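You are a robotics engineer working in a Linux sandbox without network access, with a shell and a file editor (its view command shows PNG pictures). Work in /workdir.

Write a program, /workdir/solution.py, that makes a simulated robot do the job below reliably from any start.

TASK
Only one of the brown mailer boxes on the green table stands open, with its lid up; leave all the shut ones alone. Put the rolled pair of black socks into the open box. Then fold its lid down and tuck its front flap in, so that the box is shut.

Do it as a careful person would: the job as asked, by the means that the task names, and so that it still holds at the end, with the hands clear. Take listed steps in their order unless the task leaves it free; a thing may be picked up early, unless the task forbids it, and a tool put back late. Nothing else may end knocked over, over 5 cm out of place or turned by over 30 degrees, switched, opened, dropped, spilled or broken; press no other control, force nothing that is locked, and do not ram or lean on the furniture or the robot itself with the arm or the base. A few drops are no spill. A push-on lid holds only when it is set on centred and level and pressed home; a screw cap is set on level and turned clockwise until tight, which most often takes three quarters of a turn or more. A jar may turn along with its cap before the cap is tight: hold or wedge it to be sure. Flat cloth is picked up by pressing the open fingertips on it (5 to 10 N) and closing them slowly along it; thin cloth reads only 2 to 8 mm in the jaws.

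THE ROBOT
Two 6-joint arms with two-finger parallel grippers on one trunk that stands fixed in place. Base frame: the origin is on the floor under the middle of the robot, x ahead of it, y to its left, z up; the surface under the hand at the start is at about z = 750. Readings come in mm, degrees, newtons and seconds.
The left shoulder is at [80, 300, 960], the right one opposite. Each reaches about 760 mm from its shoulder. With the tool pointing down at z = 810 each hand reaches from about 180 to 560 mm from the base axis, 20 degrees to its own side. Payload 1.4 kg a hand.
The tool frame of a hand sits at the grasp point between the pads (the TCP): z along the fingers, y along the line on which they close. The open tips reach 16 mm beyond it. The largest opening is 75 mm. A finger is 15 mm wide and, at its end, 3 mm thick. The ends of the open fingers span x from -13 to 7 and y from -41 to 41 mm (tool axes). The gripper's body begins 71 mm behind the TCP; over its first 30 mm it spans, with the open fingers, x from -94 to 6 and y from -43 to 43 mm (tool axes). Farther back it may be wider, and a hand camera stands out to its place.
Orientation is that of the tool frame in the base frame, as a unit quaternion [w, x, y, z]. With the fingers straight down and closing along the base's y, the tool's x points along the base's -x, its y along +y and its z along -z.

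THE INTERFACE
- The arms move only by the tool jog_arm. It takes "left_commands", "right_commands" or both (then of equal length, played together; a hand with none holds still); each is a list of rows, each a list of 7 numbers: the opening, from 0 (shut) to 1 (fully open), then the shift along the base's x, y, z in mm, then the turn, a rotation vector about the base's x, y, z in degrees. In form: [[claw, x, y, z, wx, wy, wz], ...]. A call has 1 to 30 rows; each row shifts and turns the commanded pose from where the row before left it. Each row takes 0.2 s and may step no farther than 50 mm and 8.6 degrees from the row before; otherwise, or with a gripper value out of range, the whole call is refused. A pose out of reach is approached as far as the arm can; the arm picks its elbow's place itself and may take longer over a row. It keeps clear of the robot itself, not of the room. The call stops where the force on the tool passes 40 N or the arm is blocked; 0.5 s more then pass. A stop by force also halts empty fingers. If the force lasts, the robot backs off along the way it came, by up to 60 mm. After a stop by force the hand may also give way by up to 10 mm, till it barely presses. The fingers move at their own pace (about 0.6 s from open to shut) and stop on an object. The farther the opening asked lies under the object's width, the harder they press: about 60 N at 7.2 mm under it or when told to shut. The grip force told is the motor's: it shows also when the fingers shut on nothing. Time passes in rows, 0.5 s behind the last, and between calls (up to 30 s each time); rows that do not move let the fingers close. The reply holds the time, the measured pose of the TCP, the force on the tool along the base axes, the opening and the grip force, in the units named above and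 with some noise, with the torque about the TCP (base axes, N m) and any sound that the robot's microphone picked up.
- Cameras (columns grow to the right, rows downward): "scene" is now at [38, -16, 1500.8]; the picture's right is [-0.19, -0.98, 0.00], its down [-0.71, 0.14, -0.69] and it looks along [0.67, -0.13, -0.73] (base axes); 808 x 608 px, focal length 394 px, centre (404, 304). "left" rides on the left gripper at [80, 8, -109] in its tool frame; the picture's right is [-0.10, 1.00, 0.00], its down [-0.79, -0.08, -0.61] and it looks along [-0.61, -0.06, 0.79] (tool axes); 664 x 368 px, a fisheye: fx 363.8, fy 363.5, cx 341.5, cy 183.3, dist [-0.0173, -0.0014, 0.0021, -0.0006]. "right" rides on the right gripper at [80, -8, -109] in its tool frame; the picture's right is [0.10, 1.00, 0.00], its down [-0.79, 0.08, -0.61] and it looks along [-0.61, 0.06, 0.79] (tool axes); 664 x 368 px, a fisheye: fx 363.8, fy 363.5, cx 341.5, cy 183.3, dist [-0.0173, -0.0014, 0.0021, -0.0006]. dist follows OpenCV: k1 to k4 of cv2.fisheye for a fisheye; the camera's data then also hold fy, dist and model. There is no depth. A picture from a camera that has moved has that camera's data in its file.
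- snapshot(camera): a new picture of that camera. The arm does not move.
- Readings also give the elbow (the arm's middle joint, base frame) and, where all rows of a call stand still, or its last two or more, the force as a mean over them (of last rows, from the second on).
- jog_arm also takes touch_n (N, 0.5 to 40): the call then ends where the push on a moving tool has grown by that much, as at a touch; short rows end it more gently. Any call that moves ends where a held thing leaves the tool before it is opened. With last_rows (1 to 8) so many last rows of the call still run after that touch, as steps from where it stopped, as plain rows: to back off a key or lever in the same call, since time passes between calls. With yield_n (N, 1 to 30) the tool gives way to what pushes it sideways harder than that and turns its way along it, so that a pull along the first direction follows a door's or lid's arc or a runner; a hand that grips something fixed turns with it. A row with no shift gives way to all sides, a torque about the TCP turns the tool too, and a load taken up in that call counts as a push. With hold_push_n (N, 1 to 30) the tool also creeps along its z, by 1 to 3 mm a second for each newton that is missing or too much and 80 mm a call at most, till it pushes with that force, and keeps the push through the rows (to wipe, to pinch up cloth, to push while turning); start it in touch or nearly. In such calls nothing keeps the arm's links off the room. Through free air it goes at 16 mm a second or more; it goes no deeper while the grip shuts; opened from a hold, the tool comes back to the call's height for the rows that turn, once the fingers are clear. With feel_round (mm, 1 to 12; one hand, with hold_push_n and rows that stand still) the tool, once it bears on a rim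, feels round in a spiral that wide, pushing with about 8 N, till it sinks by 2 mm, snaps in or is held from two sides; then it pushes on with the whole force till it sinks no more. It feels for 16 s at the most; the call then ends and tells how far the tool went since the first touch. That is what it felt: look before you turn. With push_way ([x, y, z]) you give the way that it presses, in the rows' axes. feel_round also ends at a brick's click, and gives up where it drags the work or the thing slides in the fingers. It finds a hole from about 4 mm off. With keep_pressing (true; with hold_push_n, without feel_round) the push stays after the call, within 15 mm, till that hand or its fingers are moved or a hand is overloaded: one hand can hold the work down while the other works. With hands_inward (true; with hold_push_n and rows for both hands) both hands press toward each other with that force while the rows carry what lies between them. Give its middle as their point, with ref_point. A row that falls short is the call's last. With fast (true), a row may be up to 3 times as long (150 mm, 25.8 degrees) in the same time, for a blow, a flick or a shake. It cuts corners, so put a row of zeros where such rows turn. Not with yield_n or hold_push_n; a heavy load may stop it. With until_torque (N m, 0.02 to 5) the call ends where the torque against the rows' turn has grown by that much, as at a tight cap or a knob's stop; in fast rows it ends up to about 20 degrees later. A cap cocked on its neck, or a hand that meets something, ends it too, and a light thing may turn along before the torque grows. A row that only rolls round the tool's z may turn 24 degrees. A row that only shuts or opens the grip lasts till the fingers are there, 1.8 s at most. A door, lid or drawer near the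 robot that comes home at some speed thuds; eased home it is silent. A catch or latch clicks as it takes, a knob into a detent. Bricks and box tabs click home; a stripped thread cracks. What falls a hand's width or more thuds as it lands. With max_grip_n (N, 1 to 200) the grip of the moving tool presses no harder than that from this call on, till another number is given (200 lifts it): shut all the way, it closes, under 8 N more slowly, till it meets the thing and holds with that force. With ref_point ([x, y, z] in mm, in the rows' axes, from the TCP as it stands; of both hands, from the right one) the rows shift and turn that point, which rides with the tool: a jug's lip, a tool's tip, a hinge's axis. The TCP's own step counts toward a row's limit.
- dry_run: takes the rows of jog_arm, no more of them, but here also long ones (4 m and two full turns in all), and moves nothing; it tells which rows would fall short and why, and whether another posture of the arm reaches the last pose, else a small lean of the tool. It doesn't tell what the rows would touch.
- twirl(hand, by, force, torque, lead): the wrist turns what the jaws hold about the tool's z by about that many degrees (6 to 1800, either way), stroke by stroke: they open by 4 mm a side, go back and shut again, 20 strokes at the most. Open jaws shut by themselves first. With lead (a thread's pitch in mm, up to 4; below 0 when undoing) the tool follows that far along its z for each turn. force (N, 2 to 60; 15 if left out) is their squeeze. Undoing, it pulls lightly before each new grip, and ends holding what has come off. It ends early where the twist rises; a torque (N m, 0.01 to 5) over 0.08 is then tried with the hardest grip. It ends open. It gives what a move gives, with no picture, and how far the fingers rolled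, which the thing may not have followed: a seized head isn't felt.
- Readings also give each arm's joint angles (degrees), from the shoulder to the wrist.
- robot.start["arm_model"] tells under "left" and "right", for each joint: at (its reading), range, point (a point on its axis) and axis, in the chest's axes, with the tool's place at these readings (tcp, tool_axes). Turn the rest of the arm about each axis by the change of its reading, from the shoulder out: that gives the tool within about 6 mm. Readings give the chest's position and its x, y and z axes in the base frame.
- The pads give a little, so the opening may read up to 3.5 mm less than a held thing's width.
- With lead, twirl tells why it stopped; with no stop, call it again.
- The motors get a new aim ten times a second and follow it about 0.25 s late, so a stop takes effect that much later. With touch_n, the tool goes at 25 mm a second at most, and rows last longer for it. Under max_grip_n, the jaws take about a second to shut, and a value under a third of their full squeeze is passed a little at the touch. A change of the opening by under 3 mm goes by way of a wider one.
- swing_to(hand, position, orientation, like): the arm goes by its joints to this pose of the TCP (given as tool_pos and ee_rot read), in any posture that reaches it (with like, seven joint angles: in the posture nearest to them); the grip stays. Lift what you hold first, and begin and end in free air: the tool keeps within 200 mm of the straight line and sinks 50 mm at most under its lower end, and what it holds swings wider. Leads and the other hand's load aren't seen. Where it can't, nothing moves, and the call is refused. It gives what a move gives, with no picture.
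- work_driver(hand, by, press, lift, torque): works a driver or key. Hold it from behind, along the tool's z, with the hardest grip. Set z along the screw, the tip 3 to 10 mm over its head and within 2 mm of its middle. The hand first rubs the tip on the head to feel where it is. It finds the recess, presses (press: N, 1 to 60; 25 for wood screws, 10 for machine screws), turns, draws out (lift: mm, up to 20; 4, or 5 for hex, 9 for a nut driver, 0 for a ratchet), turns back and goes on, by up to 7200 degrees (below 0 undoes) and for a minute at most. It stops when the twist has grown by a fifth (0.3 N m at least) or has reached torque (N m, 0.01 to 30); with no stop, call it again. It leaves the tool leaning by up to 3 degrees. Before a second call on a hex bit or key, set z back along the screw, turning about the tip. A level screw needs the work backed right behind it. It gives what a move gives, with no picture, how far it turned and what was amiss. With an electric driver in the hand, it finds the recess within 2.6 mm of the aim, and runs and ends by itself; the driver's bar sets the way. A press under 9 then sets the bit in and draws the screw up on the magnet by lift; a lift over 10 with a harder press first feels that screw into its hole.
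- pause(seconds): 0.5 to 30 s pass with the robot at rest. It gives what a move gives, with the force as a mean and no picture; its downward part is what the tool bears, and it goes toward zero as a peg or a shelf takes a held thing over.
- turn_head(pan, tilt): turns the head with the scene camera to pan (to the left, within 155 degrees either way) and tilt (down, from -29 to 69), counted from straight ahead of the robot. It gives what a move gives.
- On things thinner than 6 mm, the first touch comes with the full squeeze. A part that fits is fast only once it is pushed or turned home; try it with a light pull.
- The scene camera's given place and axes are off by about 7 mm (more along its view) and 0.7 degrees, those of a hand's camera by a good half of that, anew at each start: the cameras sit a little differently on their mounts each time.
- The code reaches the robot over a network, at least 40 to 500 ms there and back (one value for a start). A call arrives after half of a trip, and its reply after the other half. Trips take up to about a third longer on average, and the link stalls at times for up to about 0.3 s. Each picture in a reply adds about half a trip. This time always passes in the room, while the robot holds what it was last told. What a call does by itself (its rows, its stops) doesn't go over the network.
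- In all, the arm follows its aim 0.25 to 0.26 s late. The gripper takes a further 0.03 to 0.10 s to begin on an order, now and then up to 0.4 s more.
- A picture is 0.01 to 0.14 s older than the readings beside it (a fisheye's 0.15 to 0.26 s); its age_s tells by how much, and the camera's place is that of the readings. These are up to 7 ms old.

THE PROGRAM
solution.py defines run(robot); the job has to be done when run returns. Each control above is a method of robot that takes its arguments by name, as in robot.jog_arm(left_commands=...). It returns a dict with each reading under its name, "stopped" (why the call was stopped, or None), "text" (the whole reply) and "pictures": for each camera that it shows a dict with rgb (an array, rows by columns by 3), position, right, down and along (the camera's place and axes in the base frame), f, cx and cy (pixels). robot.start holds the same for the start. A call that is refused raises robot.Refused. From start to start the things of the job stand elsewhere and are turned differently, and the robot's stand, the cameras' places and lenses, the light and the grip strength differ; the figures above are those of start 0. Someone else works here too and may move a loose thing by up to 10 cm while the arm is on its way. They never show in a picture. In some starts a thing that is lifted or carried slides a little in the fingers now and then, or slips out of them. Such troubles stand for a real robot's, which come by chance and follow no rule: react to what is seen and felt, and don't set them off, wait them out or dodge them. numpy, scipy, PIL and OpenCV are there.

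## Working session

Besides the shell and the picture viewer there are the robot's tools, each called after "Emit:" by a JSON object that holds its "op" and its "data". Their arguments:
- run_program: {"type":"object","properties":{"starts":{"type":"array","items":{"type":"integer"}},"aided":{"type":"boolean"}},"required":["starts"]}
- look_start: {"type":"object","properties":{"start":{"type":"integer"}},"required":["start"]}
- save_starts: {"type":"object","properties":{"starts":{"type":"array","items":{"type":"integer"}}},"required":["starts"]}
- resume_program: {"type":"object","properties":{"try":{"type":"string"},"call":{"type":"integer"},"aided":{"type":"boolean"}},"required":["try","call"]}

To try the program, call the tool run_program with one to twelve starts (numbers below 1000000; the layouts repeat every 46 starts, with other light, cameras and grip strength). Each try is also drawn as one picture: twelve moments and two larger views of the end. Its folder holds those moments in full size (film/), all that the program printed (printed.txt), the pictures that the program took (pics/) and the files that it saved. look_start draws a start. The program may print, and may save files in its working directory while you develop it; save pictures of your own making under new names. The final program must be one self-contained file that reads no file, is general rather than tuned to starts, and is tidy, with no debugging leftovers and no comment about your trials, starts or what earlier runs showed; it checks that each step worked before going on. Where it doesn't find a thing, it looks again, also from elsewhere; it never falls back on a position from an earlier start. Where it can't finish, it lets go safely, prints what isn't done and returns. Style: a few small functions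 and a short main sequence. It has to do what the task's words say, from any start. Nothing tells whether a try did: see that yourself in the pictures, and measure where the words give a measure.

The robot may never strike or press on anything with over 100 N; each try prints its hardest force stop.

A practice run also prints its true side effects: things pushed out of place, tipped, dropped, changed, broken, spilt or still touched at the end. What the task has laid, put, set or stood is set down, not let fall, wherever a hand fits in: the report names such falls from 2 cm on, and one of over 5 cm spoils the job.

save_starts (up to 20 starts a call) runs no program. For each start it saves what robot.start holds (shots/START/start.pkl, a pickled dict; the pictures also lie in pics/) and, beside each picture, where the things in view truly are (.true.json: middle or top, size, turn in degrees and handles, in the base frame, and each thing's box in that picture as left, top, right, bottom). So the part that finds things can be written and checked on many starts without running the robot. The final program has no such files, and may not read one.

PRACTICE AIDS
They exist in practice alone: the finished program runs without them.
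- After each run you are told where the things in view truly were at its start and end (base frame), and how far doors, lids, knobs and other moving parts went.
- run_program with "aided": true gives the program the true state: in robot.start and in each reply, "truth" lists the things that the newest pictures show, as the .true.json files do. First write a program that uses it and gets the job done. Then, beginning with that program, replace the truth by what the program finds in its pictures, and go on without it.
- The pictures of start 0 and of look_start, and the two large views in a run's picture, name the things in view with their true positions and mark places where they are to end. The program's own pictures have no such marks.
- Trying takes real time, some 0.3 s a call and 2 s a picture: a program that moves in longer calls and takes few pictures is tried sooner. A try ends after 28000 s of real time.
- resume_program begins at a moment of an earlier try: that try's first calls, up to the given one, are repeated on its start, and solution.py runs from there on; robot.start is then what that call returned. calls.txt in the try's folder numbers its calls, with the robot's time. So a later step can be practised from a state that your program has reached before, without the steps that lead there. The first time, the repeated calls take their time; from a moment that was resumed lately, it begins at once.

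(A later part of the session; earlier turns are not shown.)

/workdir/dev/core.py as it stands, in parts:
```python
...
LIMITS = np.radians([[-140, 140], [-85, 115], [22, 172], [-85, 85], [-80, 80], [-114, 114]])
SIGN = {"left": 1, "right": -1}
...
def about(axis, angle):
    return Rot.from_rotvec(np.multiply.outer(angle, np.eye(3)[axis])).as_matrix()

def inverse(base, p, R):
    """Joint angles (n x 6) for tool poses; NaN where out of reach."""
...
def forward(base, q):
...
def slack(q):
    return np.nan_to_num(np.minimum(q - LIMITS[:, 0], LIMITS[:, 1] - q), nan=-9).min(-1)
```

View /workdir/pics/a.png

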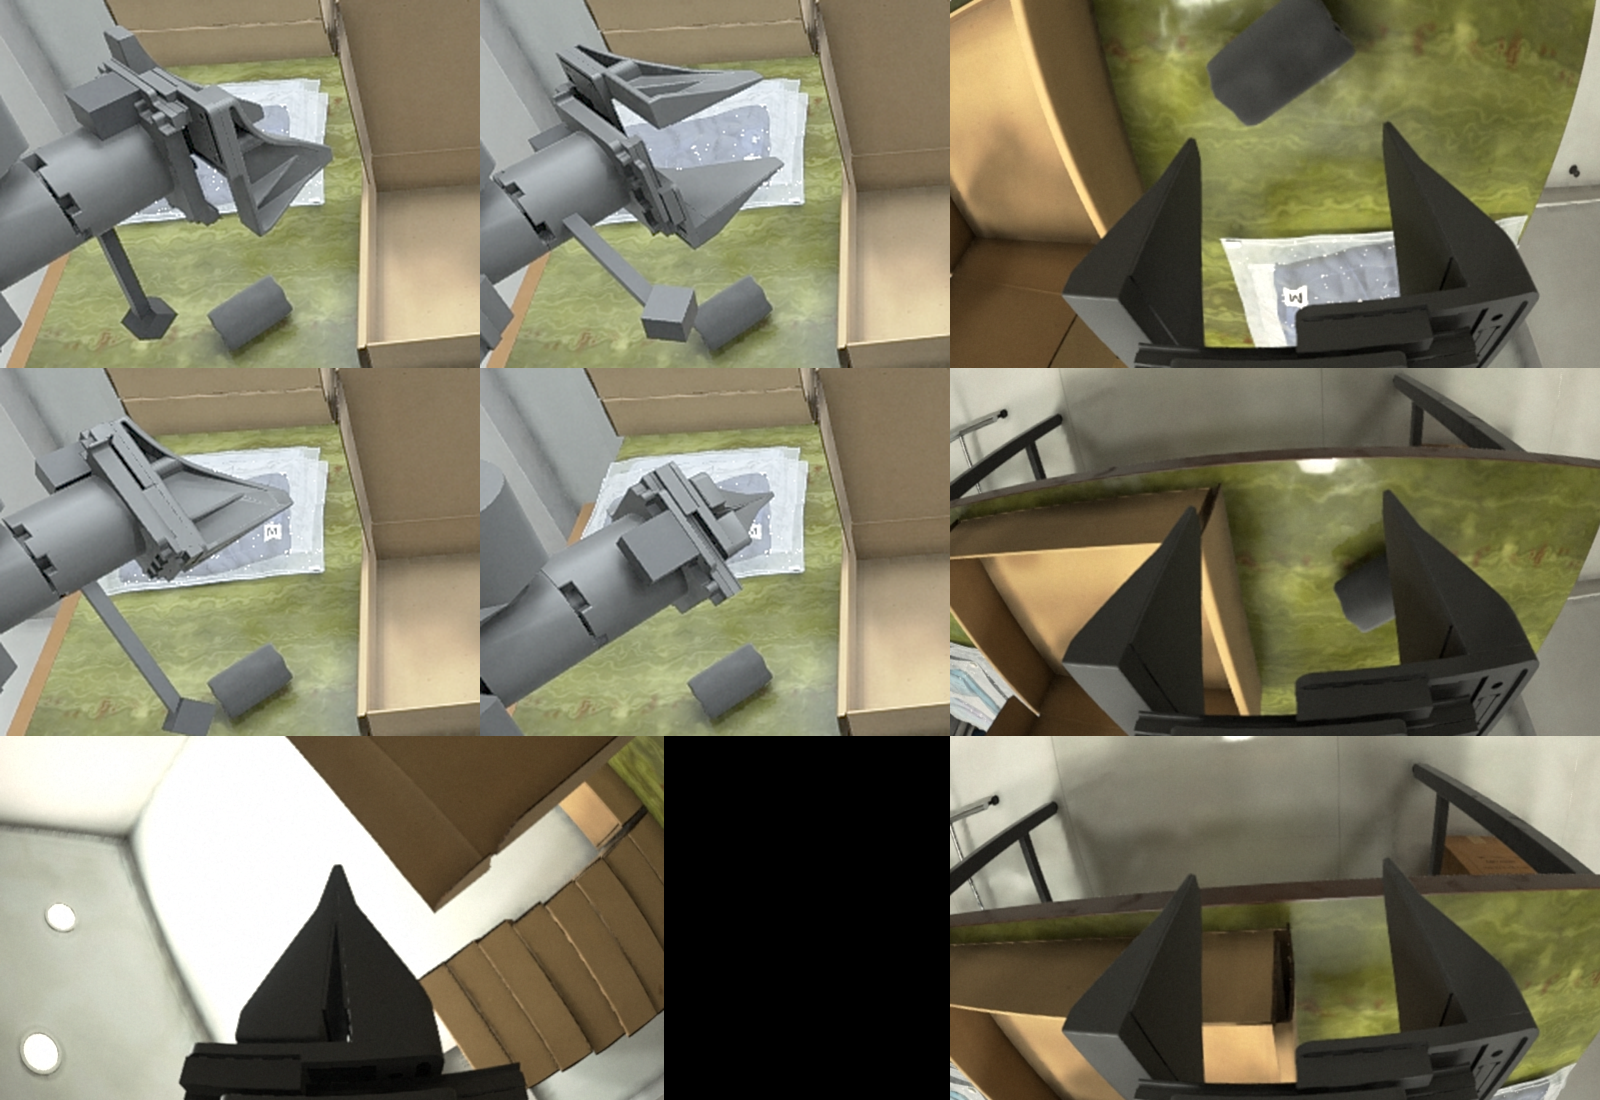

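```bash
cd /workdir/dev; cat > lay.py <<'E'
import json,os,pickle,numpy as np
def layout(s):
    p=f'/workdir/shots/{s}/pics/000_scene.true.json'
    if not os.path.exists(p): return None
    T=json.load(open(p))['things']
    so=[t for t in T if t['name']=='rolled socks'][0]; b=[t for t in T if t['name']=='mailer box' and 'centre' in t][0]
    return dict(box=np.array(b['centre']),yaw=np.radians(b['yaw']+90),sock=np.array(so['centre']),syaw=np.radians(so['yaw']),T=T)
def start(s): return pickle.load(open(f'/workdir/shots/{s}/start.pkl','rb'))
ALL=[s for s in range(46) if s!=41]
E
cat > t2.py <<'E'
from core import *
from lay import *
base=np.array([60,300,960.])
for s in ALL:
    L=layout(s); out=[]
    for psimax in (0,15):
        g=np.radians(np.array(np.meshgrid(np.r_[np.arange(-psimax,psimax+1,5),180+np.arange(-psimax,psimax+1,5)],np.arange(-70,71,2),np.arange(-75,76,3))).reshape(3,-1))
        R=about(2,L['syaw']+g[0])@about(0,g[1])@about(1,np.pi+g[2])
        p=L['sock']-5*R[:,:,2]
        q=inverse(base,p,R)
        ok=(slack(q)>0)&((p+R@[89,8,-121])[:,2]>750+28)&((p+R@[0,60,-71])[:,2]>755)&((p+R@[0,-60,-71])[:,2]>755)
        if not ok.any(): out.append(None); continue
        c=np.where(ok,np.abs(g[1])+.1*np.abs(g[2])+.2*np.abs(np.sin(g[0])),9); i=c.argmin()
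        out.append((np.degrees(g[:,i]).round().astype(int).tolist(),np.degrees(q[i]).round().astype(int).tolist()))
    d=L['sock'][:2]-base[:2]
    print(s,int(np.hypot(*d)),int((np.degrees(L['syaw']-np.arctan2(d[1],d[0]))+90)%180-90),out)
E
python3 t2.py
```

```text
0 636 -48 [([180, 0, -51], [-5, 80, 29, 37, 41, 44]), ([180, 0, -51], [-5, 80, 29, 37, 41, 44])]
1 651 4 [([180, 0, -39], [-19, 80, 26, 35, -3, -4]), ([180, 0, -39], [-19, 80, 26, 35, -3, -4])]
2 336 -18 [([180, 0, 0], [-28, 36, 104, 40, 0, 16]), ([180, 0, 0], [-28, 36, 104, 40, 0, 16])]
3 634 -17 [([0, 0, -36], [-3, 78, 27, 40, 11, 16]), ([0, 0, -36], [-3, 78, 27, 40, 11, 16])]
4 258 -15 [([180, 0, 0], [-29, 23, 126, 31, 0, 13]), ([180, 0, 0], [-29, 23, 126, 31, 0, 13])]
5 560 34 [([0, 0, -21], [-6, 72, 36, 55, -12, -34]), ([0, 0, -21], [-6, 72, 36, 55, -12, -34])]
6 389 50 [([0, 0, 0], [-1, 43, 91, 46, 0, -46]), ([0, 0, 0], [-1, 43, 91, 46, 0, -46])]
7 701 -40 [([0, 18, -54], [-4, 83, 29, 16, 26, 41]), ([15, 8, -54], [-5, 84, 25, 18, 18, 23])]
8 698 55 [([180, -26, -54], [-14, 85, 26, 20, -36, -58]), ([165, -16, -54], [-12, 85, 25, 20, -27, -40])]
9 664 -34 [([180, 0, -51], [-12, 80, 31, 26, 30, 28]), ([180, 0, -51], [-12, 80, 31, 26, 30, 28])]
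10 670 -12 [([180, 0, -45], [-6, 80, 29, 27, 10, 10]), ([180, 0, -45], [-6, 80, 29, 27, 10, 10])]
11 630 7 [([180, 0, -36], [-17, 73, 38, 33, -5, -7]), ([180, 0, -36], [-17, 73, 38, 33, -5, -7])]
12 377 -74 [([0, 0, 0], [64, 34, 107, 39, 0, -98]), ([0, 0, 0], [64, 34, 107, 39, 0, -98])]
13 269 -52 [([0, 0, 0], [-25, 22, 127, 31, 0, 46]), ([0, 0, 0], [-25, 22, 127, 31, 0, 46])]
14 597 33 [([0, 0, -30], [-12, 75, 32, 48, -17, -32]), ([0, 0, -30], [-12, 75, 32, 48, -17, -32])]
15 692 -87 [([0, -40, -3], [-10, 83, 25, 31, -2, -89]), ([0, -40, -3], [-10, 83, 25, 31, -2, -89])]
16 646 -79 [([0, -26, 0], [-13, 80, 24, 50, -4, -97]), ([195, 14, -54], [-7, 82, 26, 38, 47, 65])]
17 315 6 [([0, 0, 0], [-32, 32, 110, 38, 0, -6]), ([0, 0, 0], [-32, 32, 110, 38, 0, -6])]
18 713 -28 [([0, 18, -54], [2, 85, 25, 15, 14, 32]), ([5, 16, -54], [1, 86, 24, 15, 11, 27])]
19 641 -5 [([0, 0, -39], [4, 73, 40, 29, 4, 5]), ([0, 0, -39], [4, 73, 40, 29, 4, 5])]
20 534 -3 [([0, 0, -12], [-11, 75, 29, 64, 1, 3]), ([0, 0, -12], [-11, 75, 29, 64, 1, 3])]
21 601 -45 [([180, 0, -36], [-5, 75, 33, 47, 27, 44]), ([180, 0, -36], [-5, 75, 33, 47, 27, 44])]
22 669 80 [([0, 34, 0], [-16, 78, 34, 35, 4, 95]), ([165, -24, -45], [-18, 83, 23, 36, -35, -69])]
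23 341 -84 [([0, 0, 0], [-31, 31, 113, 36, 0, 78]), ([0, 0, 0], [-31, 31, 113, 36, 0, 78])]
24 710 -84 [([180, -46, 0], [-3, 83, 29, 21, -2, -92]), ([185, -44, 0], [-4, 86, 22, 28, -6, -96])]
25 583 -33 [([0, 0, -27], [1, 72, 36, 49, 15, 32]), ([0, 0, -27], [1, 72, 36, 49, 15, 32])]
26 712 40 [([0, -22, -54], [-6, 86, 23, 17, -23, -43]), ([-15, -16, -54], [-4, 85, 25, 15, -12, -28])]
27 726 74 [([0, 50, 0], [-3, 86, 26, 18, 11, 100]), ([165, -42, -45], [-5, 87, 25, 13, -24, -68])]
28 568 58 [([180, 0, 18], [-19, 70, 45, 58, -17, 114]), ([180, 0, 18], [-19, 70, 45, 58, -17, 114])]
29 347 -14 [([180, 0, 0], [-16, 38, 100, 42, 0, 13]), ([180, 0, 0], [-16, 38, 100, 42, 0, 13])]
30 602 56 [([180, 0, -45], [-18, 76, 33, 47, -39, -55]), ([180, 0, -45], [-18, 76, 33, 47, -39, -55])]
31 615 74 [([0, 16, 15], [-7, 81, 24, 58, -13, 98]), ([-15, 0, 45], [-13, 86, 26, 52, -43, 113])]
32 639 24 [([180, 0, -39], [-13, 78, 29, 37, -17, -22]), ([180, 0, -39], [-13, 78, 29, 37, -17, -22])]
33 590 75 [([0, 10, 18], [-17, 81, 23, 64, -17, 96]), ([-15, 0, 27], [-18, 79, 30, 62, -25, 111])]
34 672 -62 [([0, 22, -48], [2, 84, 23, 34, 37, 65]), ([15, 10, -54], [2, 81, 30, 25, 37, 44])]
35 357 -65 [([0, 0, 0], [-22, 30, 115, 36, 0, -107]), ([0, 0, 0], [-22, 30, 115, 36, 0, -107])]
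36 552 -73 [([0, 0, 15], [-4, 80, 23, 75, 15, -98]), ([0, 0, 15], [-4, 80, 23, 75, 15, -98])]
37 660 63 [([0, -18, -54], [-9, 84, 25, 34, -45, -65]), ([-15, -6, -54], [-8, 82, 28, 29, -40, -44])]
38 586 -32 [([180, 0, -27], [-4, 74, 32, 51, 15, 32]), ([180, 0, -27], [-4, 74, 32, 51, 15, 32])]
39 682 48 [([0, -14, -54], [-1, 83, 27, 24, -35, -46]), ([-15, -2, -54], [-1, 84, 25, 23, -29, -26])]
40 600 4 [([0, 0, -27], [-10, 76, 29, 48, -2, -5]), ([0, 0, -27], [-10, 76, 29, 48, -2, -5])]
42 721 -70 [([0, -46, 9], [-6, 88, 23, 23, -3, -102]), ([195, 36, -51], [-5, 87, 24, 14, 29, 62])]
43 614 54 [([0, 0, -48], [-21, 78, 31, 44, -41, -52]), ([0, 0, -48], [-21, 78, 31, 44, -41, -52])]
44 644 -37 [([180, 0, -45], [-11, 80, 27, 36, 29, 33]), ([180, 0, -45], [-11, 80, 27, 36, 29, 33])]
45 459 -45 [([0, 0, 0], [-12, 60, 59, 61, 0, 42]), ([0, 0, 0], [-12, 60, 59, 61, 0, 42])]
```

```bash
cd /workdir/dev; cat > plan.py <<'E'

TABLE = 750.0
HALF_W, HALF_D, HEIGHT, LID, FLAP = 180.0, 151.0, 82.0, 302.0, 78.0
TIP = np.array([-3.0, 0.0, 15.0])
RNG = np.random.default_rng(0)
ATTITUDES = Rot.random(40000, random_state=0).as_matrix()

class Box:
    def __init__(self, x, y, yaw, z=TABLE):
        self.origin, self.R = np.array([x, y, z]), about(2, yaw)
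    def frames(self, lid, flap):
        """Frames of tray, lid and flap; lid and flap reach along their -x, with z out of the box."""
        hinge, L = self.origin + self.R @ [HALF_D - 1, 0, HEIGHT], self.R @ about(1, np.radians(lid))
        return (self.origin, self.R), (hinge, L), (hinge - LID * L[:, 0], L @ about(1, np.radians(flap - 90)))
    def point(self, part, local, lid=0, flap=0):
        o, R = self.frames(lid, flap)[part]
        return o + np.asarray(local, float) @ R.T
    def blocks(self, lid, flap):
        parts = [(0, [0, 0, -200], [2000, 2000, 200]), (1, [-LID / 2, 0, 0], [LID / 2, 168, 2]), (2, [-FLAP / 2, 0, 0], [FLAP / 2, 176, 2])]
        for s in (-1, 1):
            parts += [(0, [s * 148, 0, 42], [3, HALF_W, 42]), (0, [0, s * 174, 42], [HALF_D, 6, 42]),
                      (1, [-LID / 2, s * 167, -35], [LID / 2, 2, 35]), (2, [-35, s * 174, -35], [35, 2, 35])]
        F = self.frames(lid, flap)
        return [(F[k][0] + F[k][1] @ c, F[k][1], np.array(h, float)) for k, c, h in parts]

def hand_balls(width):
    finger = [(-9, 1, 12, 3), (3, 1, 12, 3), (0, 3, -5, 6), (-14, 3, -5, 6), (-3, 7, -25, 9), (-24, 7, -25, 9), (-7, 12, -50, 13), (-40, 12, -48, 13), (-70, 12, -62, 13)]
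    balls = [(x, s * (y + width / 2), z, r) for x, y, z, r in finger for s in (-1, 1)]
    balls += [(x, y, -82, 18) for x in (-12, -44, -76) for y in (-28, 28)]
    balls += [(-44, 0, -115, 32), (-85, 0, -112, 20), (89, 0, -121, 24), (45, 0, -135, 10), (10, 0, -148, 10)]
    return np.array(balls, float)

def balls(base, q, width):
    p, R, J = forward(base, q)
    H = hand_balls(width)
    mix = np.array([[0, 0, 0, 1], [0, 0, 1, 0], [0, .25, .75, 0], [0, .5, .5, 0], [0, .75, .25, 0], [0, 1, 0, 0], [.35, .65, 0, 0]])
    centres = np.concatenate([p[:, None] + H[:, :3] @ R.transpose(0, 2, 1), mix @ J], 1)
    radii = np.r_[H[:, 3], 40, 45, 36, 36, 36, 55, 40]
    wanted = np.r_[np.clip(0.3 * (12 - H[:, 2]), 0, 30), [35] * 7]
    return centres, radii, wanted

def gaps(centres, blocks):
    d = np.full(centres.shape[:-1], np.inf)
    for c, R, h in blocks:
        e = np.abs((centres - c) @ R) - h
        d = np.minimum(d, np.linalg.norm(np.maximum(e, 0), axis=-1) + np.minimum(e.max(-1), 0))
    return d

def crowding(base, q, width, blocks):
    centres, radii, wanted = balls(base, q, width)
    lack = np.maximum(wanted - (gaps(centres, blocks) - radii), 0) / (wanted + 8)
    return (lack ** 2).max(1)

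def strain(q):
    room = np.minimum(q - LIMITS[:, 0], LIMITS[:, 1] - q)
    return (np.maximum(0.25 - room, 0) ** 2).sum(-1)

def plan_touch(base, steps, keep=300):
    """steps: (fingertip place, push direction, blocks)."""
    layers, total, back = [], None, []
    for tip, push, blocks in steps:
        R = ATTITUDES[ATTITUDES[:, :, 2] @ push > -0.1]
        q = inverse(base, tip - R @ TIP, R)
        ok = slack(q) > 0
        q, R = q[ok][:2500], R[ok][:2500]
        if not len(q):
            return None, np.inf
        cost = 10 * crowding(base, q, 0, blocks) + 3 * strain(q) + 0.3 * (1 - R[:, :, 2] @ push)
        best = np.argsort(cost)[:keep * 3]
        q, cost = q[best], cost[best]
        if layers:
            move = total[None] + 3 * ((q[:, None] - layers[-1][None]) ** 2).sum(-1)
            back.append(move.argmin(1))
            cost = cost + move.min(1)
        layers.append(q); total = cost
    k = total.argmin(); path = [layers[-1][k]]
    for q, b in zip(layers[-2::-1], back[::-1]):
        k = b[k]; path.append(q[k])
    return np.array(path[::-1]), total.min()

def plan_way(base, q0, q1, width, blocks):
    t = np.linspace(0, 1, 13)[:, None, None]
    best, spread = (q0 + q1) / 2, 0.6
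    for _ in range(4):
        via = np.clip(np.r_[[best], best + spread * RNG.normal(size=(100, 6))], LIMITS[:, 0], LIMITS[:, 1])
        q = np.concatenate([q0 + t[1:] * (via - q0), via + t[1:-1] * (q1 - via)])
        c = crowding(base, q.reshape(-1, 6), width, blocks).reshape(len(q), -1)
        cost = 20 * c.sum(0) + ((via - q0) ** 2 + (via - q1) ** 2).sum(1)
        best, spread = via[cost.argmin()], spread * 0.6
    return np.array([best, q1]), c[:, cost.argmin()].max()
E
cat > arm.py <<'E'

np.set_printoptions(precision=1, suppress=True, linewidth=200)
def truth(r):
    T = r.get("truth") or []
    if isinstance(T, dict): T = T["things"]
    return T
def tell(r):
    T = truth(r)
    return " ".join([f"{t['name'].split()[-2][0]}{t['name'].split()[-1][0]}={t['now']}" for t in T if 'now' in t] + [f"{t['name'].split()[-1]}={t['centre']},{t['yaw']},{t['tilt']}" for t in T if t['name'] in ('mailer box', 'rolled socks') and 'centre' in t])
def true_box(r):
    b = [t for t in truth(r) if t['name'] == 'mailer box' and 'centre' in t][0]
    l = [t for t in truth(r) if t['name'] == 'mailer box lid'][0]
    return Box(b['centre'][0], b['centre'][1], np.radians(b['yaw'] + 90))
class Arm:
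    def __init__(s, robot, side):
        s.robot, s.side = robot, side
        s.base = np.array([60, 300. * SIGN[side], 960])
        s.read(robot.start); s.p, s.R = s.mp.copy(), s.mR.copy(); s.claw = min(1, max(0, s.width / 75))
    @property
    def q(s): return inverse(s.base, s.p, s.R)[0]
    def read(s, r):
        s.r = r
        s.mp = np.array(r[s.side + "_tool_pos"]); s.mR = Rot.from_quat(r[s.side + "_ee_rot"], scalar_first=True).as_matrix()
        s.width = r[s.side + "_gripper_width"]; s.f = np.array(r[s.side + "_wrist_force"])
    def follow(s, path, claw=None, step=35, tag="", **kw):
        if claw is not None: s.claw = claw
        poses, q0 = [], s.q
        for q1 in np.atleast_2d(path):
            p, R, _ = forward(s.base, np.linspace(q0, q1, 21))
            speed = max(np.linalg.norm(np.diff(p, axis=0), axis=1).max() / step, np.degrees(Rot.from_matrix(R[1:] @ R[:-1].transpose(0, 2, 1)).magnitude().max()) / min(8, step / 3))
            p, R, _ = forward(s.base, np.linspace(q0, q1, int(20 * speed) + 2)[1:])
            poses += list(zip(p, R)); q0 = q1
        for k in range(0, len(poses), 30):
            rows = []
            for p, R in poses[k:k + 30]:
                rows.append([float(x) for x in (s.claw, *(p - s.p), *Rot.from_matrix(R @ s.R.T).as_rotvec(degrees=True))])
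                s.p, s.R = p, R
            s.read(s.robot.jog_arm(**{s.side + "_commands": rows}, **kw))
            extra = [l for l in s.r["text"].split("\n") if not l.startswith(("left", "right", "chest", "head", "time"))]
            print(tag, s.side[0], s.r["time"], "err", s.mp - s.p, "F", s.f, "w", s.width, s.r["stopped"] or "", extra or "", tell(s.r))
            if s.r["stopped"]:
                s.p, s.R = s.mp.copy(), s.mR.copy()
                return False
        return True
    def travel(s, q, blocks, claw=None, **kw):
        way, c = plan_way(s.base, s.q, q, 75 * max(s.claw, claw or 0), blocks)
        return s.follow(way, claw, tag=f"travel {c:.2f}", **kw)
    def line(s, p, R=None, **kw):
        R = s.R if R is None else R
        t = np.linspace(0, 1, int(np.linalg.norm(p - s.p) / 30) + 2)[1:]
        w = Rot.from_matrix(R @ s.R.T).as_rotvec()
        return s.follow(inverse(s.base, s.p + t[:, None] * (p - s.p), Rot.from_rotvec(t[:, None] * w).as_matrix() @ s.R), **kw)
E
cat > t3.py <<'E'
import time
exec(open('core.py').read()+open('plan.py').read())
from lay import *
np.set_printoptions(precision=1, suppress=True, linewidth=200)
for s in [0,2,6,8,12,13,15,17,39,45]:
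    L=layout(s); box=Box(*L['box'][:2],L['yaw'])
    for side in SIGN:
        base=np.array([60,300.*SIGN[side],960]); sv=np.sign(((base-box.origin)@box.R)[1])
        out=[]
        for r,v in [(160,135),(220,135),(270,135),(220,110)]:
            t=time.time()
            steps=[(box.point(1,[-r,sv*v,30 if k==0 else 4],a),-box.frames(a,90)[1][1][:,2],box.blocks(a,90)) for k,a in enumerate([80,80,60,40,20,0])]
            path,c=plan_touch(base,steps)
            out.append((round(c,1),None if path is None else round(max(crowding(base,q,0,st[2])[0] for q,st in zip(path,steps)),2)))
        print(s,side,[(float(a),b and float(b)) for a,b in out],round(time.time()-t,1))
E
python3 t3.py
```

```text
0 left [(inf, None), (inf, None), (inf, None), (inf, None)] 0.0
0 right [(2.4, 0.05), (3.6, 0.16), (4.2, 0.16), (3.4, 0.12)] 0.9
2 left [(1.3, np.float64(0.0)), (1.6, 0.01), (2.0, 0.03), (1.6, 0.01)] 0.7
2 right [(inf, None), (inf, None), (inf, None), (inf, None)] 0.0
6 left [(inf, None), (inf, None), (inf, None), (inf, None)] 0.0
6 right [(inf, None), (inf, None), (inf, None), (inf, None)] 0.0
8 left [(inf, None), (inf, None), (inf, None), (inf, None)] 0.0
8 right [(5.3, 0.26), (6.3, 0.32), (7.3, 0.32), (7.3, 0.34)] 0.8
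12 left [(30.7, 1.31), (42.6, 1.63), (inf, None), (48.2, 2.32)] 0.6
12 right [(7.7, 0.27), (7.6, 0.27), (8.6, 0.38), (9.4, 0.44)] 0.6
13 left [(1.7, 0.03), (2.1, 0.03), (2.5, 0.04), (2.2, 0.04)] 0.7
13 right [(inf, None), (inf, None), (inf, None), (inf, None)] 0.0
15 left [(inf, None), (inf, None), (inf, None), (inf, None)] 0.0
15 right [(9.0, 0.49), (9.6, 0.42), (9.9, 0.42), (11.3, 0.6)] 0.5
17 left [(2.1, 0.03), (2.2, 0.04), (2.9, 0.03), (2.8, 0.05)] 0.6
17 right [(inf, None), (inf, None), (inf, None), (inf, None)] 0.0
39 left [(inf, None), (inf, None), (inf, None), (inf, None)] 0.0
39 right [(1.2, np.float64(0.0)), (1.6, np.float64(0.0)), (2.0, 0.01), (1.6, 0.02)] 0.7
45 left [(inf, None), (29.6, 0.86), (inf, None), (inf, None)] 0.0
45 right [(inf, None), (inf, None), (inf, None), (inf, None)] 0.0
```

```bash
cd /workdir/dev; cat > exp2.py <<'E'
def run(robot):
    L, A = Arm(robot, "left"), Arm(robot, "right")
    box = true_box(robot.start)
    angles = [80, 80, 70, 60, 50, 40, 30, 20, 10, 0, -3]
    steps = [(box.point(1, [-190, -125, 35 if k == 0 else 4], a), -box.frames(a, 90)[1][1][:, 2], box.blocks(max(a,0), 90)) for k, a in enumerate(angles)]
    steps[-1] = steps[-2]
    path, c = plan_touch(A.base, steps)
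    A.line(A.p + [0, 0, 80], claw=0)
    A.travel(path[0], box.blocks(80, 90))
    look = lambda: print("   look", tell(robot.snapshot(camera="scene")))
    look()
    for k in (1, 2, 3): A.follow(path[k], step=15, tag=angles[k]); look()
    A.follow(path[[2, 1, 0]], step=15, tag="back"); look(); robot.pause(seconds=3); look()
    for k in range(3, 10): A.follow(path[k], step=15, tag=angles[k]); look()
    A.line(A.p - [0, 0, 10], step=5); look()
    robot.pause(seconds=3)
    for k in (8, 7, 6, 5, 3, 1): A.follow(path[k], step=15, tag=angles[k]); look()
    robot.pause(seconds=10); look()
E
cat core.py plan.py arm.py exp2.py > ../solution.py
```

```text
(no output)
```

Emit:
{"op": "run_program", "data": {"starts": [39], "aided": true}}

```text
start 39: the program ran to its end; ended at 62 s after 44 calls; force stops 0; side effects: mailer flap is still touched; picture: runs/005_start39/film.png
truly, at the start (base frame, mm): rolled socks middle [740.0, 359.0, 780.0], turned 53.0 degrees; mailer box top [500.0, 35.0, 753.0], turned -131.0 degrees; mailer box lid middle [595.0, -47.0, 979.0], turned to 79.9 degrees (shut 0.0, open 112.0); front flap middle [566.0, -22.0, 1166.0], turned to 90.0 degrees (shut 0.0, open 90.0); dust flap middle [461.0, -152.0, 971.0], turned to 0.0 degrees (shut 0.0, open 60.0); bagged grey top middle [345.0, -473.0, 783.0], turned -136.0 degrees; bagged light blue top middle [323.0, -495.0, 798.0], turned -133.0 degrees; bagged black top middle [370.0, -488.0, 764.0], turned -137.0 degrees; bagged rainbow top middle [335.0, -563.0, 815.0], turned -138.0 degrees; mailer box middle [501.0, 34.0, 792.0], turned -131.0 degrees; dust flap middle [679.0, 101.0, 971.0], turned to 0.0 degrees (shut 0.0, open 60.0); bagged orange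 sweatshirt middle [534.0, -647.0, 775.0], turned -138.0 degrees; bagged yellow top middle [510.0, -688.0, 797.0], turned -147.0 degrees
truly, at the end (base frame, mm): rolled socks middle [740.0, 359.0, 780.0], turned 53.0 degrees; mailer box top [520.0, 20.0, 753.0], turned -139.0 degrees; mailer box lid middle [525.0, 15.0, 875.0], turned to 16.5 degrees (shut 0.0, open 112.0); front flap middle [407.0, 149.0, 937.0], turned to 110.0 degrees (shut 0.0, open 90.0); dust flap middle [394.0, -91.0, 842.0], turned to 1.0 degrees (shut 0.0, open 60.0); mailer box middle [520.0, 20.0, 792.0], turned -139.0 degrees; dust flap middle [646.0, 131.0, 842.0], turned to 1.0 degrees (shut 0.0, open 60.0); bagged grey top middle [345.0, -473.0, 783.0], turned -136.0 degrees
truly, parts that move: mailer box lid turns from 0 (shut) to 112 (open) degrees: 79.9 at the start, -0 to 79.9 on the way, 16.5 at the end; front flap turns from 0 (shut) to 90 (open) degrees: 90 at the start, 90 to 110 on the way, 110 at the end; dust flap turns from 0 (shut) to 60 (open) degrees: 0 at the start, 0 to 0 on the way, 0 at the end; dust flap turns from 0 (shut) to 60 (open) degrees: 0 at the start, 0 to 0 on the way, 0 at the end; dust flap turns from 0 (shut) to 60 (open) degrees: 0 at the start, 0 to 0 on the way, 0 at the end; dust flap turns from 0 (shut) to 60 (open) degrees: 0 at the start, 0 to 0 on the way, 0 at the end; dust flap turns from 0 (shut) to 60 (open) degrees: 0 at the start, 0 to 0 on the way, 0 at the end; dust flap turns from 0 (shut) to 60 (open) degrees: 0 at the start, 0 to 0 on the way, 0 at the end
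err [-0.6  0.1  7.9] F [3.6 0.3 1.6] w 0.0   bl=10.9 ff=110.0 df=0.9 df=0.9 socks=[740.0, 359.0, 780.0],53.0,0 box=[525.0, 26.0, 818.0],-140.0,9
   look bl=10.9 ff=110.0 df=0.9 df=0.9 socks=[740.0, 359.0, 780.0],53.0,0 box=[525.0, 26.0, 818.0],-140.0,9
0 r 33.5 err [ 0.5  0.6 12.1] F [ 2.1 -0.5  4.5] w 0.0  ['heard: thud'] bl=0.4 ff=110.0 df=1.0 df=1.0 socks=[740.0, 359.0, 780.0],53.0,0 box=[528.0, 13.0, 852.0],-144.0,21
   look bl=0.4 ff=110.0 df=1.0 df=1.0 socks=[740.0, 359.0, 780.0],53.0,0 box=[528.0, 13.0, 852.0],-144.0,21
 r 35.2 err [ 0.3  1.  20.6] F [3.5 0.  7.2] w 0.0   bl=-0.0 ff=110.0 df=1.0 df=1.0 socks=[740.0, 359.0, 780.0],53.0,0 box=[527.0, 13.0, 853.0],-144.0,21
   look bl=-0.0 ff=110.0 df=1.0 df=1.0 socks=[740.0, 359.0, 780.0],53.0,0 box=[527.0, 13.0, 853.0],-144.0,21
10 r 40.8 err [-3.  -0.9 -5.6] F [-1.  -0.4 -1.7] w 0.0   bl=5.7 ff=110.0 df=1.0 df=1.0 socks=[740.0, 359.0, 780.0],53.0,0 box=[529.0, 16.0, 831.0],-143.0,13
   look bl=5.7 ff=110.0 df=1.0 df=1.0 socks=[740.0, 359.0, 780.0],53.0,0 box=[529.0, 16.0, 831.0],-143.0,13
20 r 42.8 err [-2.2 -0.2 -2.5] F [-3.8 -0.7 -0.9] w 0.0   bl=16.5 ff=110.0 df=1.0 df=1.0 socks=[740.0, 359.0, 780.0],53.0,0 box=[520.0, 20.0, 792.0],-139.0,0
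   look bl=16.5 ff=110.0 df=1.0 df=1.0 socks=[740.0, 359.0, 780.0],53.0,0 box=[520.0, 20.0, 792.0],-139.0,0
30 r 44.6 err [-0.9  1.  -6.6] F [ 5.   2.2 -0.3] w 0.0   bl=16.5 ff=110.0 df=1.0 df=1.0 socks=[740.0, 359.0, 780.0],53.0,0 box=[520.0, 20.0, 792.0],-139.0,0
   look bl=16.5 ff=110.0 df=1.0 df=1.0 socks=[740.0, 359.0, 780.0],53.0,0 box=[520.0, 20.0, 792.0],-139.0,0
40 r 46.4 err [-2.8  0.3 -7.7] F [-5.  -0.8 -3.1] w 0.0   bl=16.5 ff=110.0 df=1.0 df=1.0 socks=[740.0, 359.0, 780.0],53.0,0 box=[520.0, 20.0, 792.0],-139.0,0
   look bl=16.5 ff=110.0 df=1.0 df=1.0 socks=[740.0, 359.0, 780.0],53.0,0 box=[520.0, 20.0, 792.0],-139.0,0
60 r 48.5 err [-1.1  0.4 -9.4] F [ 2.8 -0.3 -0.4] w 0.0   bl=16.5 ff=110.0 df=1.0 df=1.0 socks=[740.0, 359.0, 780.0],53.0,0 box=[520.0, 20.0, 792.0],-139.0,0
   look bl=16.5 ff=110.0 df=1.0 df=1.0 socks=[740.0, 359.0, 780.0],53.0,0 box=[520.0, 20.0, 792.0],-139.0,0
80 r 50.7 err [-2.5  0.3 -0.9] F [-5.8  1.6 -1.7] w 0.0   bl=16.5 ff=110.0 df=1.0 df=1.0 socks=[740.0, 359.0, 780.0],53.0,0 box=[520.0, 20.0, 792.0],-139.0,0
   look bl=16.5 ff=110.0 df=1.0 df=1.0 socks=[740.0, 359.0, 780.0],53.0,0 box=[520.0, 20.0, 792.0],-139.0,0
   look bl=16.5 ff=110.0 df=1.0 df=1.0 socks=[740.0, 359.0, 780.0],53.0,0 box=[520.0, 20.0, 792.0],-139.0,0
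```

```bash
cd /workdir/runs/005_start39; sed 's/socks=[^b]*//' printed.txt | grep -v '^   look' | head -18; ls pics | grep png | tr '\n' ' '; cat > /workdir/dev/mont.py <<'E'
import sys,glob
from PIL import Image, ImageDraw
# mont.py cols scale l,t,r,b files...
cols=int(sys.argv[1]); sc=float(sys.argv[2]); crop=None if sys.argv[3]=='-' else tuple(map(int,sys.argv[3].split(','))); F=sys.argv[4:]
ims=[]
for f in F:
    im=Image.open(f).convert('RGB')
    if crop and im.size[1]>400: im=im.crop(crop)
    im=im.resize((int(im.size[0]*sc),int(im.size[1]*sc)),Image.LANCZOS); ImageDraw.Draw(im).text((2,2),f[-28:],fill=(255,0,0)); ims.append(im)
w=max(i.size[0] for i in ims);h=max(i.size[1] for i in ims)
M=Image.new('RGB',(w*cols,h*((len(ims)+cols-1)//cols)))
for i,im in enumerate(ims): M.paste(im,((i%cols)*w,(i//cols)*h))
M.save('/workdir/pics/a.png')
E
python3 /workdir/dev/mont.py 4 1.1 250,150,630,500 $(ls pics/*scene.png | sed -n '3p;7p;9p;10p;11p;12p;13p;20p')
```

```text
 r 2.8 err [-1.1  0.6 -5.7] F [-5.6  0.1 -4.4] w 0.0   bl=79.9 ff=90.0 df=0.0 df=0.0 box=[501.0, 34.0, 792.0],-131.0,0
travel 0.00 r 7.3 err [-1.8 -2.6  0.5] F [-10.3   1.3  -3.1] w 0.0   bl=79.9 ff=90.0 df=0.0 df=0.0 box=[501.0, 34.0, 792.0],-131.0,0
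80 r 9.1 err [ 0.6 -2.  -6.2] F [-1.6  0.5 -0.3] w 0.0   bl=79.9 ff=90.0 df=0.0 df=0.0 box=[501.0, 34.0, 792.0],-131.0,0
70 r 11.0 err [ 3.1 -1.8 -3.5] F [10.1 -2.9  0.8] w 0.0   bl=71.4 ff=90.0 df=0.0 df=0.0 box=[501.0, 34.0, 792.0],-131.0,0
60 r 12.8 err [ 2.4 -1.7  2.9] F [-0.6 -0.3  0.2] w 0.0   bl=59.5 ff=90.0 df=0.1 df=0.1 box=[501.0, 34.0, 792.0],-131.0,0
back r 15.8 err [-2.5  1.7  3.2] F [-10.4   2.4  -3.1] w 0.0   bl=31.8 ff=91.3 df=0.2 df=0.2 box=[502.0, 33.0, 792.0],-131.0,0
60 r 22.5 err [ 0.7  0.7 -3.6] F [-4.9 -0.2 -2.6] w 0.0   bl=31.6 ff=91.5 df=0.5 df=0.5 box=[503.0, 33.0, 792.0],-131.0,0
50 r 24.3 err [ 0.3 -0.8  3.4] F [-4.7 -0.1 -0.1] w 0.0   bl=31.6 ff=91.6 df=0.6 df=0.6 box=[503.0, 33.0, 792.0],-131.0,0
40 r 26.1 err [-0.3 -0.9 -0.1] F [-2.  -1.3  0. ] w 0.0   bl=31.5 ff=91.6 df=0.7 df=0.7 box=[503.0, 33.0, 792.0],-131.0,0
30 r 27.9 err [ 0.7 -0.7  3.5] F [0.6 0.2 2.5] w 0.0   bl=31.5 ff=91.7 df=0.7 df=0.7 box=[503.0, 33.0, 792.0],-131.0,0
20 r 29.7 err [1.3 0.4 5.4] F [2.6 0.7 1.8] w 0.0   bl=19.4 ff=110.0 df=0.8 df=0.8 box=[514.0, 30.0, 792.0],-135.0,0
10 r 31.7 err [-0.6  0.1  7.9] F [3.6 0.3 1.6] w 0.0   bl=10.9 ff=110.0 df=0.9 df=0.9 box=[525.0, 26.0, 818.0],-140.0,9
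0 r 33.5 err [ 0.5  0.6 12.1] F [ 2.1 -0.5  4.5] w 0.0  ['heard: thud'] bl=0.4 ff=110.0 df=1.0 df=1.0 box=[528.0, 13.0, 852.0],-144.0,21
 r 35.2 err [ 0.3  1.  20.6] F [3.5 0.  7.2] w 0.0   bl=-0.0 ff=110.0 df=1.0 df=1.0 box=[527.0, 13.0, 853.0],-144.0,21
10 r 40.8 err [-3.  -0.9 -5.6] F [-1.  -0.4 -1.7] w 0.0   bl=5.7 ff=110.0 df=1.0 df=1.0 box=[529.0, 16.0, 831.0],-143.0,13
20 r 42.8 err [-2.2 -0.2 -2.5] F [-3.8 -0.7 -0.9] w 0.0   bl=16.5 ff=110.0 df=1.0 df=1.0 box=[520.0, 20.0, 792.0],-139.0,0
30 r 44.6 err [-0.9  1.  -6.6] F [ 5.   2.2 -0.3] w 0.0   bl=16.5 ff=110.0 df=1.0 df=1.0 box=[520.0, 20.0, 792.0],-139.0,0
40 r 46.4 err [-2.8  0.3 -7.7] F [-5.  -0.8 -3.1] w 0.0   bl=16.5 ff=110.0 df=1.0 df=1.0 box=[520.0, 20.0, 792.0],-139.0,0
000_left.png 000_right.png 000_scene.png 004_scene.png 006_scene.png 008_scene.png 010_scene.png 012_scene.png 014_scene.png 016_scene.png 018_scene.png 020_scene.png 022_scene.png 024_scene.png 026_scene.png 028_scene.png 030_scene.png 034_scene.png 036_scene.png 038_scene.png 040_scene.png 042_scene.png 044_scene.png 047_scene.png 
```

View /workdir/pics/a.png

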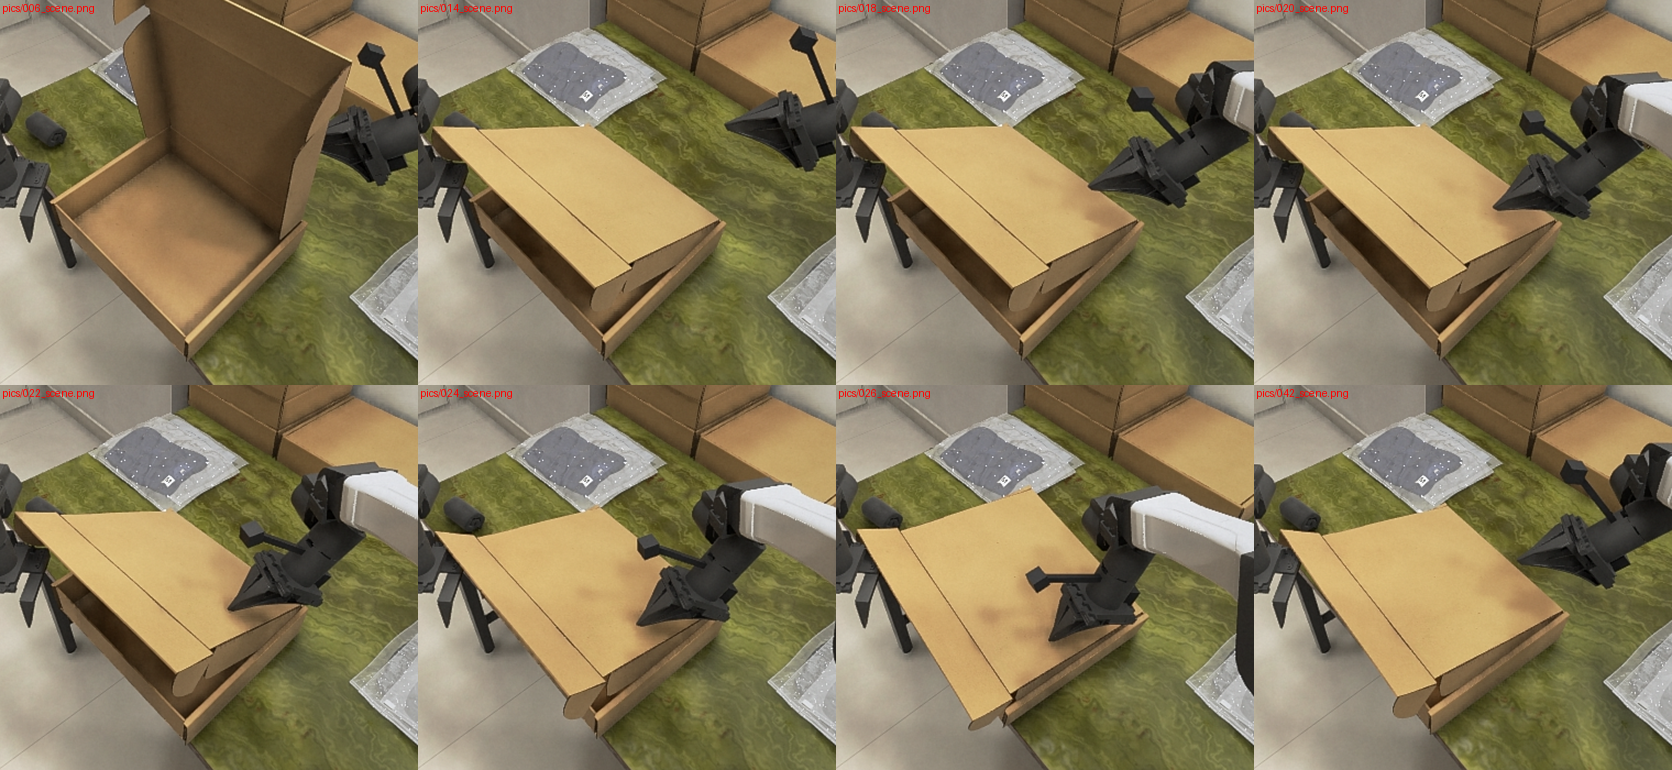

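```bash
cd /workdir/dev; cat > exp2.py <<'E'
def run(robot):
    L, A = Arm(robot, "left"), Arm(robot, "right")
    box = true_box(robot.start)
    L.line(L.p + [0, 0, 60], claw=0)
    L.follow(np.radians([50, -10, 110, 60, 0, 0]))
    angles = [80, 80, 70, 60, 50, 40, 30, 20, 10, 0]
    steps = [(box.point(1, [-190, -125, 35 if k == 0 else 4], a), -box.frames(a, 90)[1][1][:, 2], box.blocks(max(a,0), 90)) for k, a in enumerate(angles)]
    path, c = plan_touch(A.base, steps)
    A.line(A.p + [0, 0, 80], claw=0)
    A.travel(path[0], box.blocks(80, 90))
    look = lambda: print("   look", tell(robot.snapshot(camera="scene")))
    A.follow(path[1:3], step=15); robot.pause(seconds=3); look()
    A.follow(path[3], step=15)
    for k in range(5): look()
    robot.pause(seconds=3); look()
    for k in range(4, 10): A.follow(path[k], step=15, tag=angles[k])
    look()
    A.line(A.p - [0, 0, 10], step=5); look()
    A.follow(path[[8,7]], step=15); look()
    robot.pause(seconds=5); look()
E
sed -i "s/if t\['name'\] in ('mailer box', 'rolled socks')/if t['name'] in SHOW/; s/^def truth(r):/SHOW = ['mailer box']\ndef truth(r):/" arm.py
cat core.py plan.py arm.py exp2.py > ../solution.py
```

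```text
(no output)
```

Emit:
{"op": "run_program", "data": {"starts": [0], "aided": true}}

```text
start 0: the program ran to its end; ended at 38 s after 28 calls; force stops 0; side effects: none; picture: runs/006_start0/film.png
truly, at the start (base frame, mm): rolled socks middle [680.0, 156.0, 780.0], turned 118.0 degrees; mailer box top [511.0, -82.0, 753.0], turned -130.0 degrees; mailer box lid middle [606.0, -162.0, 979.0], turned to 79.9 degrees (shut 0.0, open 112.0); front flap middle [578.0, -138.0, 1166.0], turned to 90.0 degrees (shut 0.0, open 90.0); dust flap middle [474.0, -269.0, 971.0], turned to 0.0 degrees (shut 0.0, open 60.0); bagged grey top middle [310.0, -509.0, 783.0], turned -136.0 degrees; bagged light blue top middle [288.0, -530.0, 798.0], turned -133.0 degrees; bagged black top middle [334.0, -524.0, 764.0], turned -137.0 degrees; bagged rainbow top middle [300.0, -599.0, 815.0], turned -138.0 degrees; mailer box middle [511.0, -83.0, 792.0], turned -130.0 degrees; dust flap middle [689.0, -13.0, 971.0], turned to 0.0 degrees (shut 0.0, open 60.0); bagged orange sweatshirt middle [499.0, -683.0, 775.0], turned -138.0 degrees
truly, at the end (base frame, mm): rolled socks middle [680.0, 156.0, 780.0], turned 118.0 degrees; mailer box top [510.0, -82.0, 753.0], turned -130.0 degrees; mailer box lid middle [512.0, -83.0, 832.0], turned to -0.0 degrees (shut 0.0, open 112.0); front flap middle [367.0, 39.0, 821.0], turned to 79.5 degrees (shut 0.0, open 90.0); dust flap middle [406.0, -212.0, 798.0], turned to 0.2 degrees (shut 0.0, open 60.0); mailer box middle [511.0, -82.0, 792.0], turned -130.0 degrees; dust flap middle [621.0, 44.0, 798.0], turned to 0.2 degrees (shut 0.0, open 60.0); bagged grey top middle [310.0, -509.0, 783.0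], turned -136.0 degrees; bagged black top middle [334.0, -524.0, 764.0], turned -137.0 degrees; bagged light blue top middle [288.0, -530.0, 798.0], turned -133.0 degrees
truly, parts that move: mailer box lid turns from 0 (shut) to 112 (open) degrees: 79.9 at the start, -0 to 79.9 on the way, -0 at the end; front flap turns from 0 (shut) to 90 (open) degrees: 90 at the start, 79.5 to 90 on the way, 79.5 at the end; dust flap turns from 0 (shut) to 60 (open) degrees: 0 at the start, 0 to 0 on the way, 0 at the end; dust flap turns from 0 (shut) to 60 (open) degrees: 0 at the start, 0 to 0 on the way, 0 at the end; dust flap turns from 0 (shut) to 60 (open) degrees: 0 at the start, 0 to 0 on the way, 0 at the end; front flap turns from 0 (shut) to 90 (open) degrees: 90 at the start, 90 to 90 on the way, 90 at the end; front flap turns from 0 (shut) to 90 (open) degrees: 0 at the start, 0 to 0 on the way, 0 at the end; dust flap turns from 0 (shut) to 60 (open) degrees: 0 at the start, 0 to 0 on the way, 0 at the end
 l 1.2 err [-2.8  0.1 -6.6] F [-0.9 -1.4 -3. ] w 0.0   bl=79.9 ff=90.0 df=0.0 df=0.0 box=[511.0, -83.0, 792.0],-130.0,0
 l 3.6 err [-1.2 -0.5 -0.1] F [3.1 2.1 2.4] w 0.0   bl=79.9 ff=90.0 df=0.0 box=[511.0, -83.0, 792.0],-130.0,0
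 r 6.2 err [-2.4  0.2 -3.6] F [-2.9 -0.2 -3.6] w 0.0   bl=79.9 ff=90.0 df=0.0 box=[511.0, -83.0, 792.0],-130.0,0
travel 0.00 r 10.3 err [-1.2 -2.   2.9] F [-9.4  6.3 -1.1] w 0.0   bl=79.9 ff=90.0 df=0.0 df=0.0 ff=0.0 box=[511.0, -83.0, 792.0],-130.0,0
 r 12.5 err [ 2.2 -2.4 -3.4] F [ 6.1 -3.2  0.1] w 0.0   bl=70.5 ff=90.0 df=0.0 df=0.0 box=[511.0, -82.0, 792.0],-130.0,0
   look bl=70.4 ff=90.0 df=0.1 df=0.1 box=[511.0, -82.0, 792.0],-130.0,0
 r 17.4 err [ 1.3 -3.6 -3.2] F [ 5.7 -3.2  0.6] w 0.0   bl=54.4 ff=90.0 df=0.1 df=0.1 box=[511.0, -82.0, 792.0],-130.0,0
   look bl=50.0 ff=90.0 df=0.2 df=0.2 box=[511.0, -82.0, 792.0],-130.0,0
   look bl=38.9 ff=90.0 df=0.2 df=0.2 box=[511.0, -82.0, 792.0],-130.0,0
   look bl=17.8 ff=90.0 df=0.2 df=0.2 box=[511.0, -82.0, 792.0],-130.0,0
   look bl=-0.0 ff=79.7 df=0.2 df=0.2 box=[511.0, -82.0, 792.0],-130.0,0
   look bl=-0.0 ff=79.6 df=0.2 df=0.2 box=[511.0, -82.0, 792.0],-130.0,0
   look bl=-0.0 ff=79.6 df=0.2 df=0.2 box=[511.0, -82.0, 792.0],-130.0,0
50 r 23.1 err [ 1.5 -1.9 -2.4] F [ 7.6 -3.7  1. ] w 0.0   bl=-0.0 ff=79.6 df=0.2 df=0.2 box=[511.0, -82.0, 792.0],-130.0,0
40 r 24.3 err [ 1.9 -1.8 -3.5] F [ 4.5 -0.6  1.1] w 0.0   bl=-0.0 ff=79.6 df=0.2 df=0.2 box=[511.0, -82.0, 792.0],-130.0,0
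30 r 25.5 err [ 0.  -0.3 -2.9] F [-1.2 -0.1 -0.5] w 0.0   bl=-0.0 ff=79.6 df=0.2 df=0.2 box=[511.0, -82.0, 792.0],-130.0,0
20 r 26.7 err [-0.  -0.  -0.6] F [-1.2 -0.1  1. ] w 0.0   bl=-0.0 ff=79.6 df=0.2 df=0.2 box=[511.0, -82.0, 792.0],-130.0,0
10 r 27.9 err [1.9 0.6 4.3] F [ 0.  -1.2  3.2] w 0.0   bl=-0.0 ff=79.6 df=0.2 df=0.2 box=[511.0, -82.0, 792.0],-130.0,0
0 r 29.1 err [-0.7 -0.5  1.7] F [-3.6 -0.6  0.6] w 0.0   bl=-0.0 ff=79.6 df=0.2 df=0.2 box=[511.0, -82.0, 792.0],-130.0,0
   look bl=-0.0 ff=79.6 df=0.2 df=0.2 box=[511.0, -82.0, 792.0],-130.0,0
 r 30.4 err [ 0.4 -0.2 10.3] F [0.1 0.2 3.6] w 0.0   bl=-0.0 ff=79.5 df=0.2 df=0.2 box=[511.0, -82.0, 792.0],-130.0,0
   look bl=-0.0 ff=79.5 df=0.2 df=0.2 box=[511.0, -82.0, 792.0],-130.0,0
 r 32.4 err [-1.8  1.  -6.1] F [ 5.7  1.1 -0.8] w 0.0   bl=-0.0 ff=79.5 df=0.2 df=0.2 box=[511.0, -82.0, 792.0],-130.0,0
   look bl=-0.0 ff=79.5 df=0.2 df=0.2 box=[511.0, -82.0, 792.0],-130.0,0
   look bl=-0.0 ff=79.5 df=0.2 df=0.2 box=[511.0, -82.0, 792.0],-130.0,0
```

```bash
cd /workdir/dev; tail -7 ../runs/006_start0/calls.txt; cat > exp3.py <<'E'
def run(robot):
    L, A = Arm(robot, "left"), Arm(robot, "right")
    box = true_box(robot.snapshot(camera="scene"))
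    look = lambda: robot.snapshot(camera="scene")
    B = box.blocks(0, 80)
    path, c = plan_touch(A.base, [(box.point(1, [-150, -110, h]), np.array([0, 0, -1.]), B) for h in (40, 2)])
    A.travel(path[0], B); A.follow(path[1], step=15); A.line(A.p - [0, 0, 20], step=5)
    angles = [80, 80, 70, 60, 50, 40, 30, 20, 10, 0]
    steps = [(box.point(2, [-55, 0, 35 if k == 0 else 2], 0, a), -box.frames(0, a)[2][1][:, 2], box.blocks(0, a)) for k, a in enumerate(angles)]
    path, c = plan_touch(L.base, steps); print(c, np.degrees(path))
    L.travel(path[0], B); look(); robot.snapshot(camera="left")
    for k in range(1, 10): L.follow(path[k], step=8, tag=angles[k]); look()
    for k in range(5): L.line(L.p + 5 * box.R[:, 0], step=5)
    look(); robot.snapshot(camera="left")
    L.line(L.p - 70 * box.R[:, 0]); look()
    A.line(A.p + [0, 0, 80]); robot.pause(seconds=5); print(tell(look()))
E
cat core.py plan.py arm.py exp3.py > ../solution.py
```

```text
22 29.2 s snapshot
23 30.4 s jog_arm
24 30.5 s snapshot
25 32.4 s jog_arm
26 32.5 s snapshot
27 38.1 s pause
28 38.2 s snapshot
```

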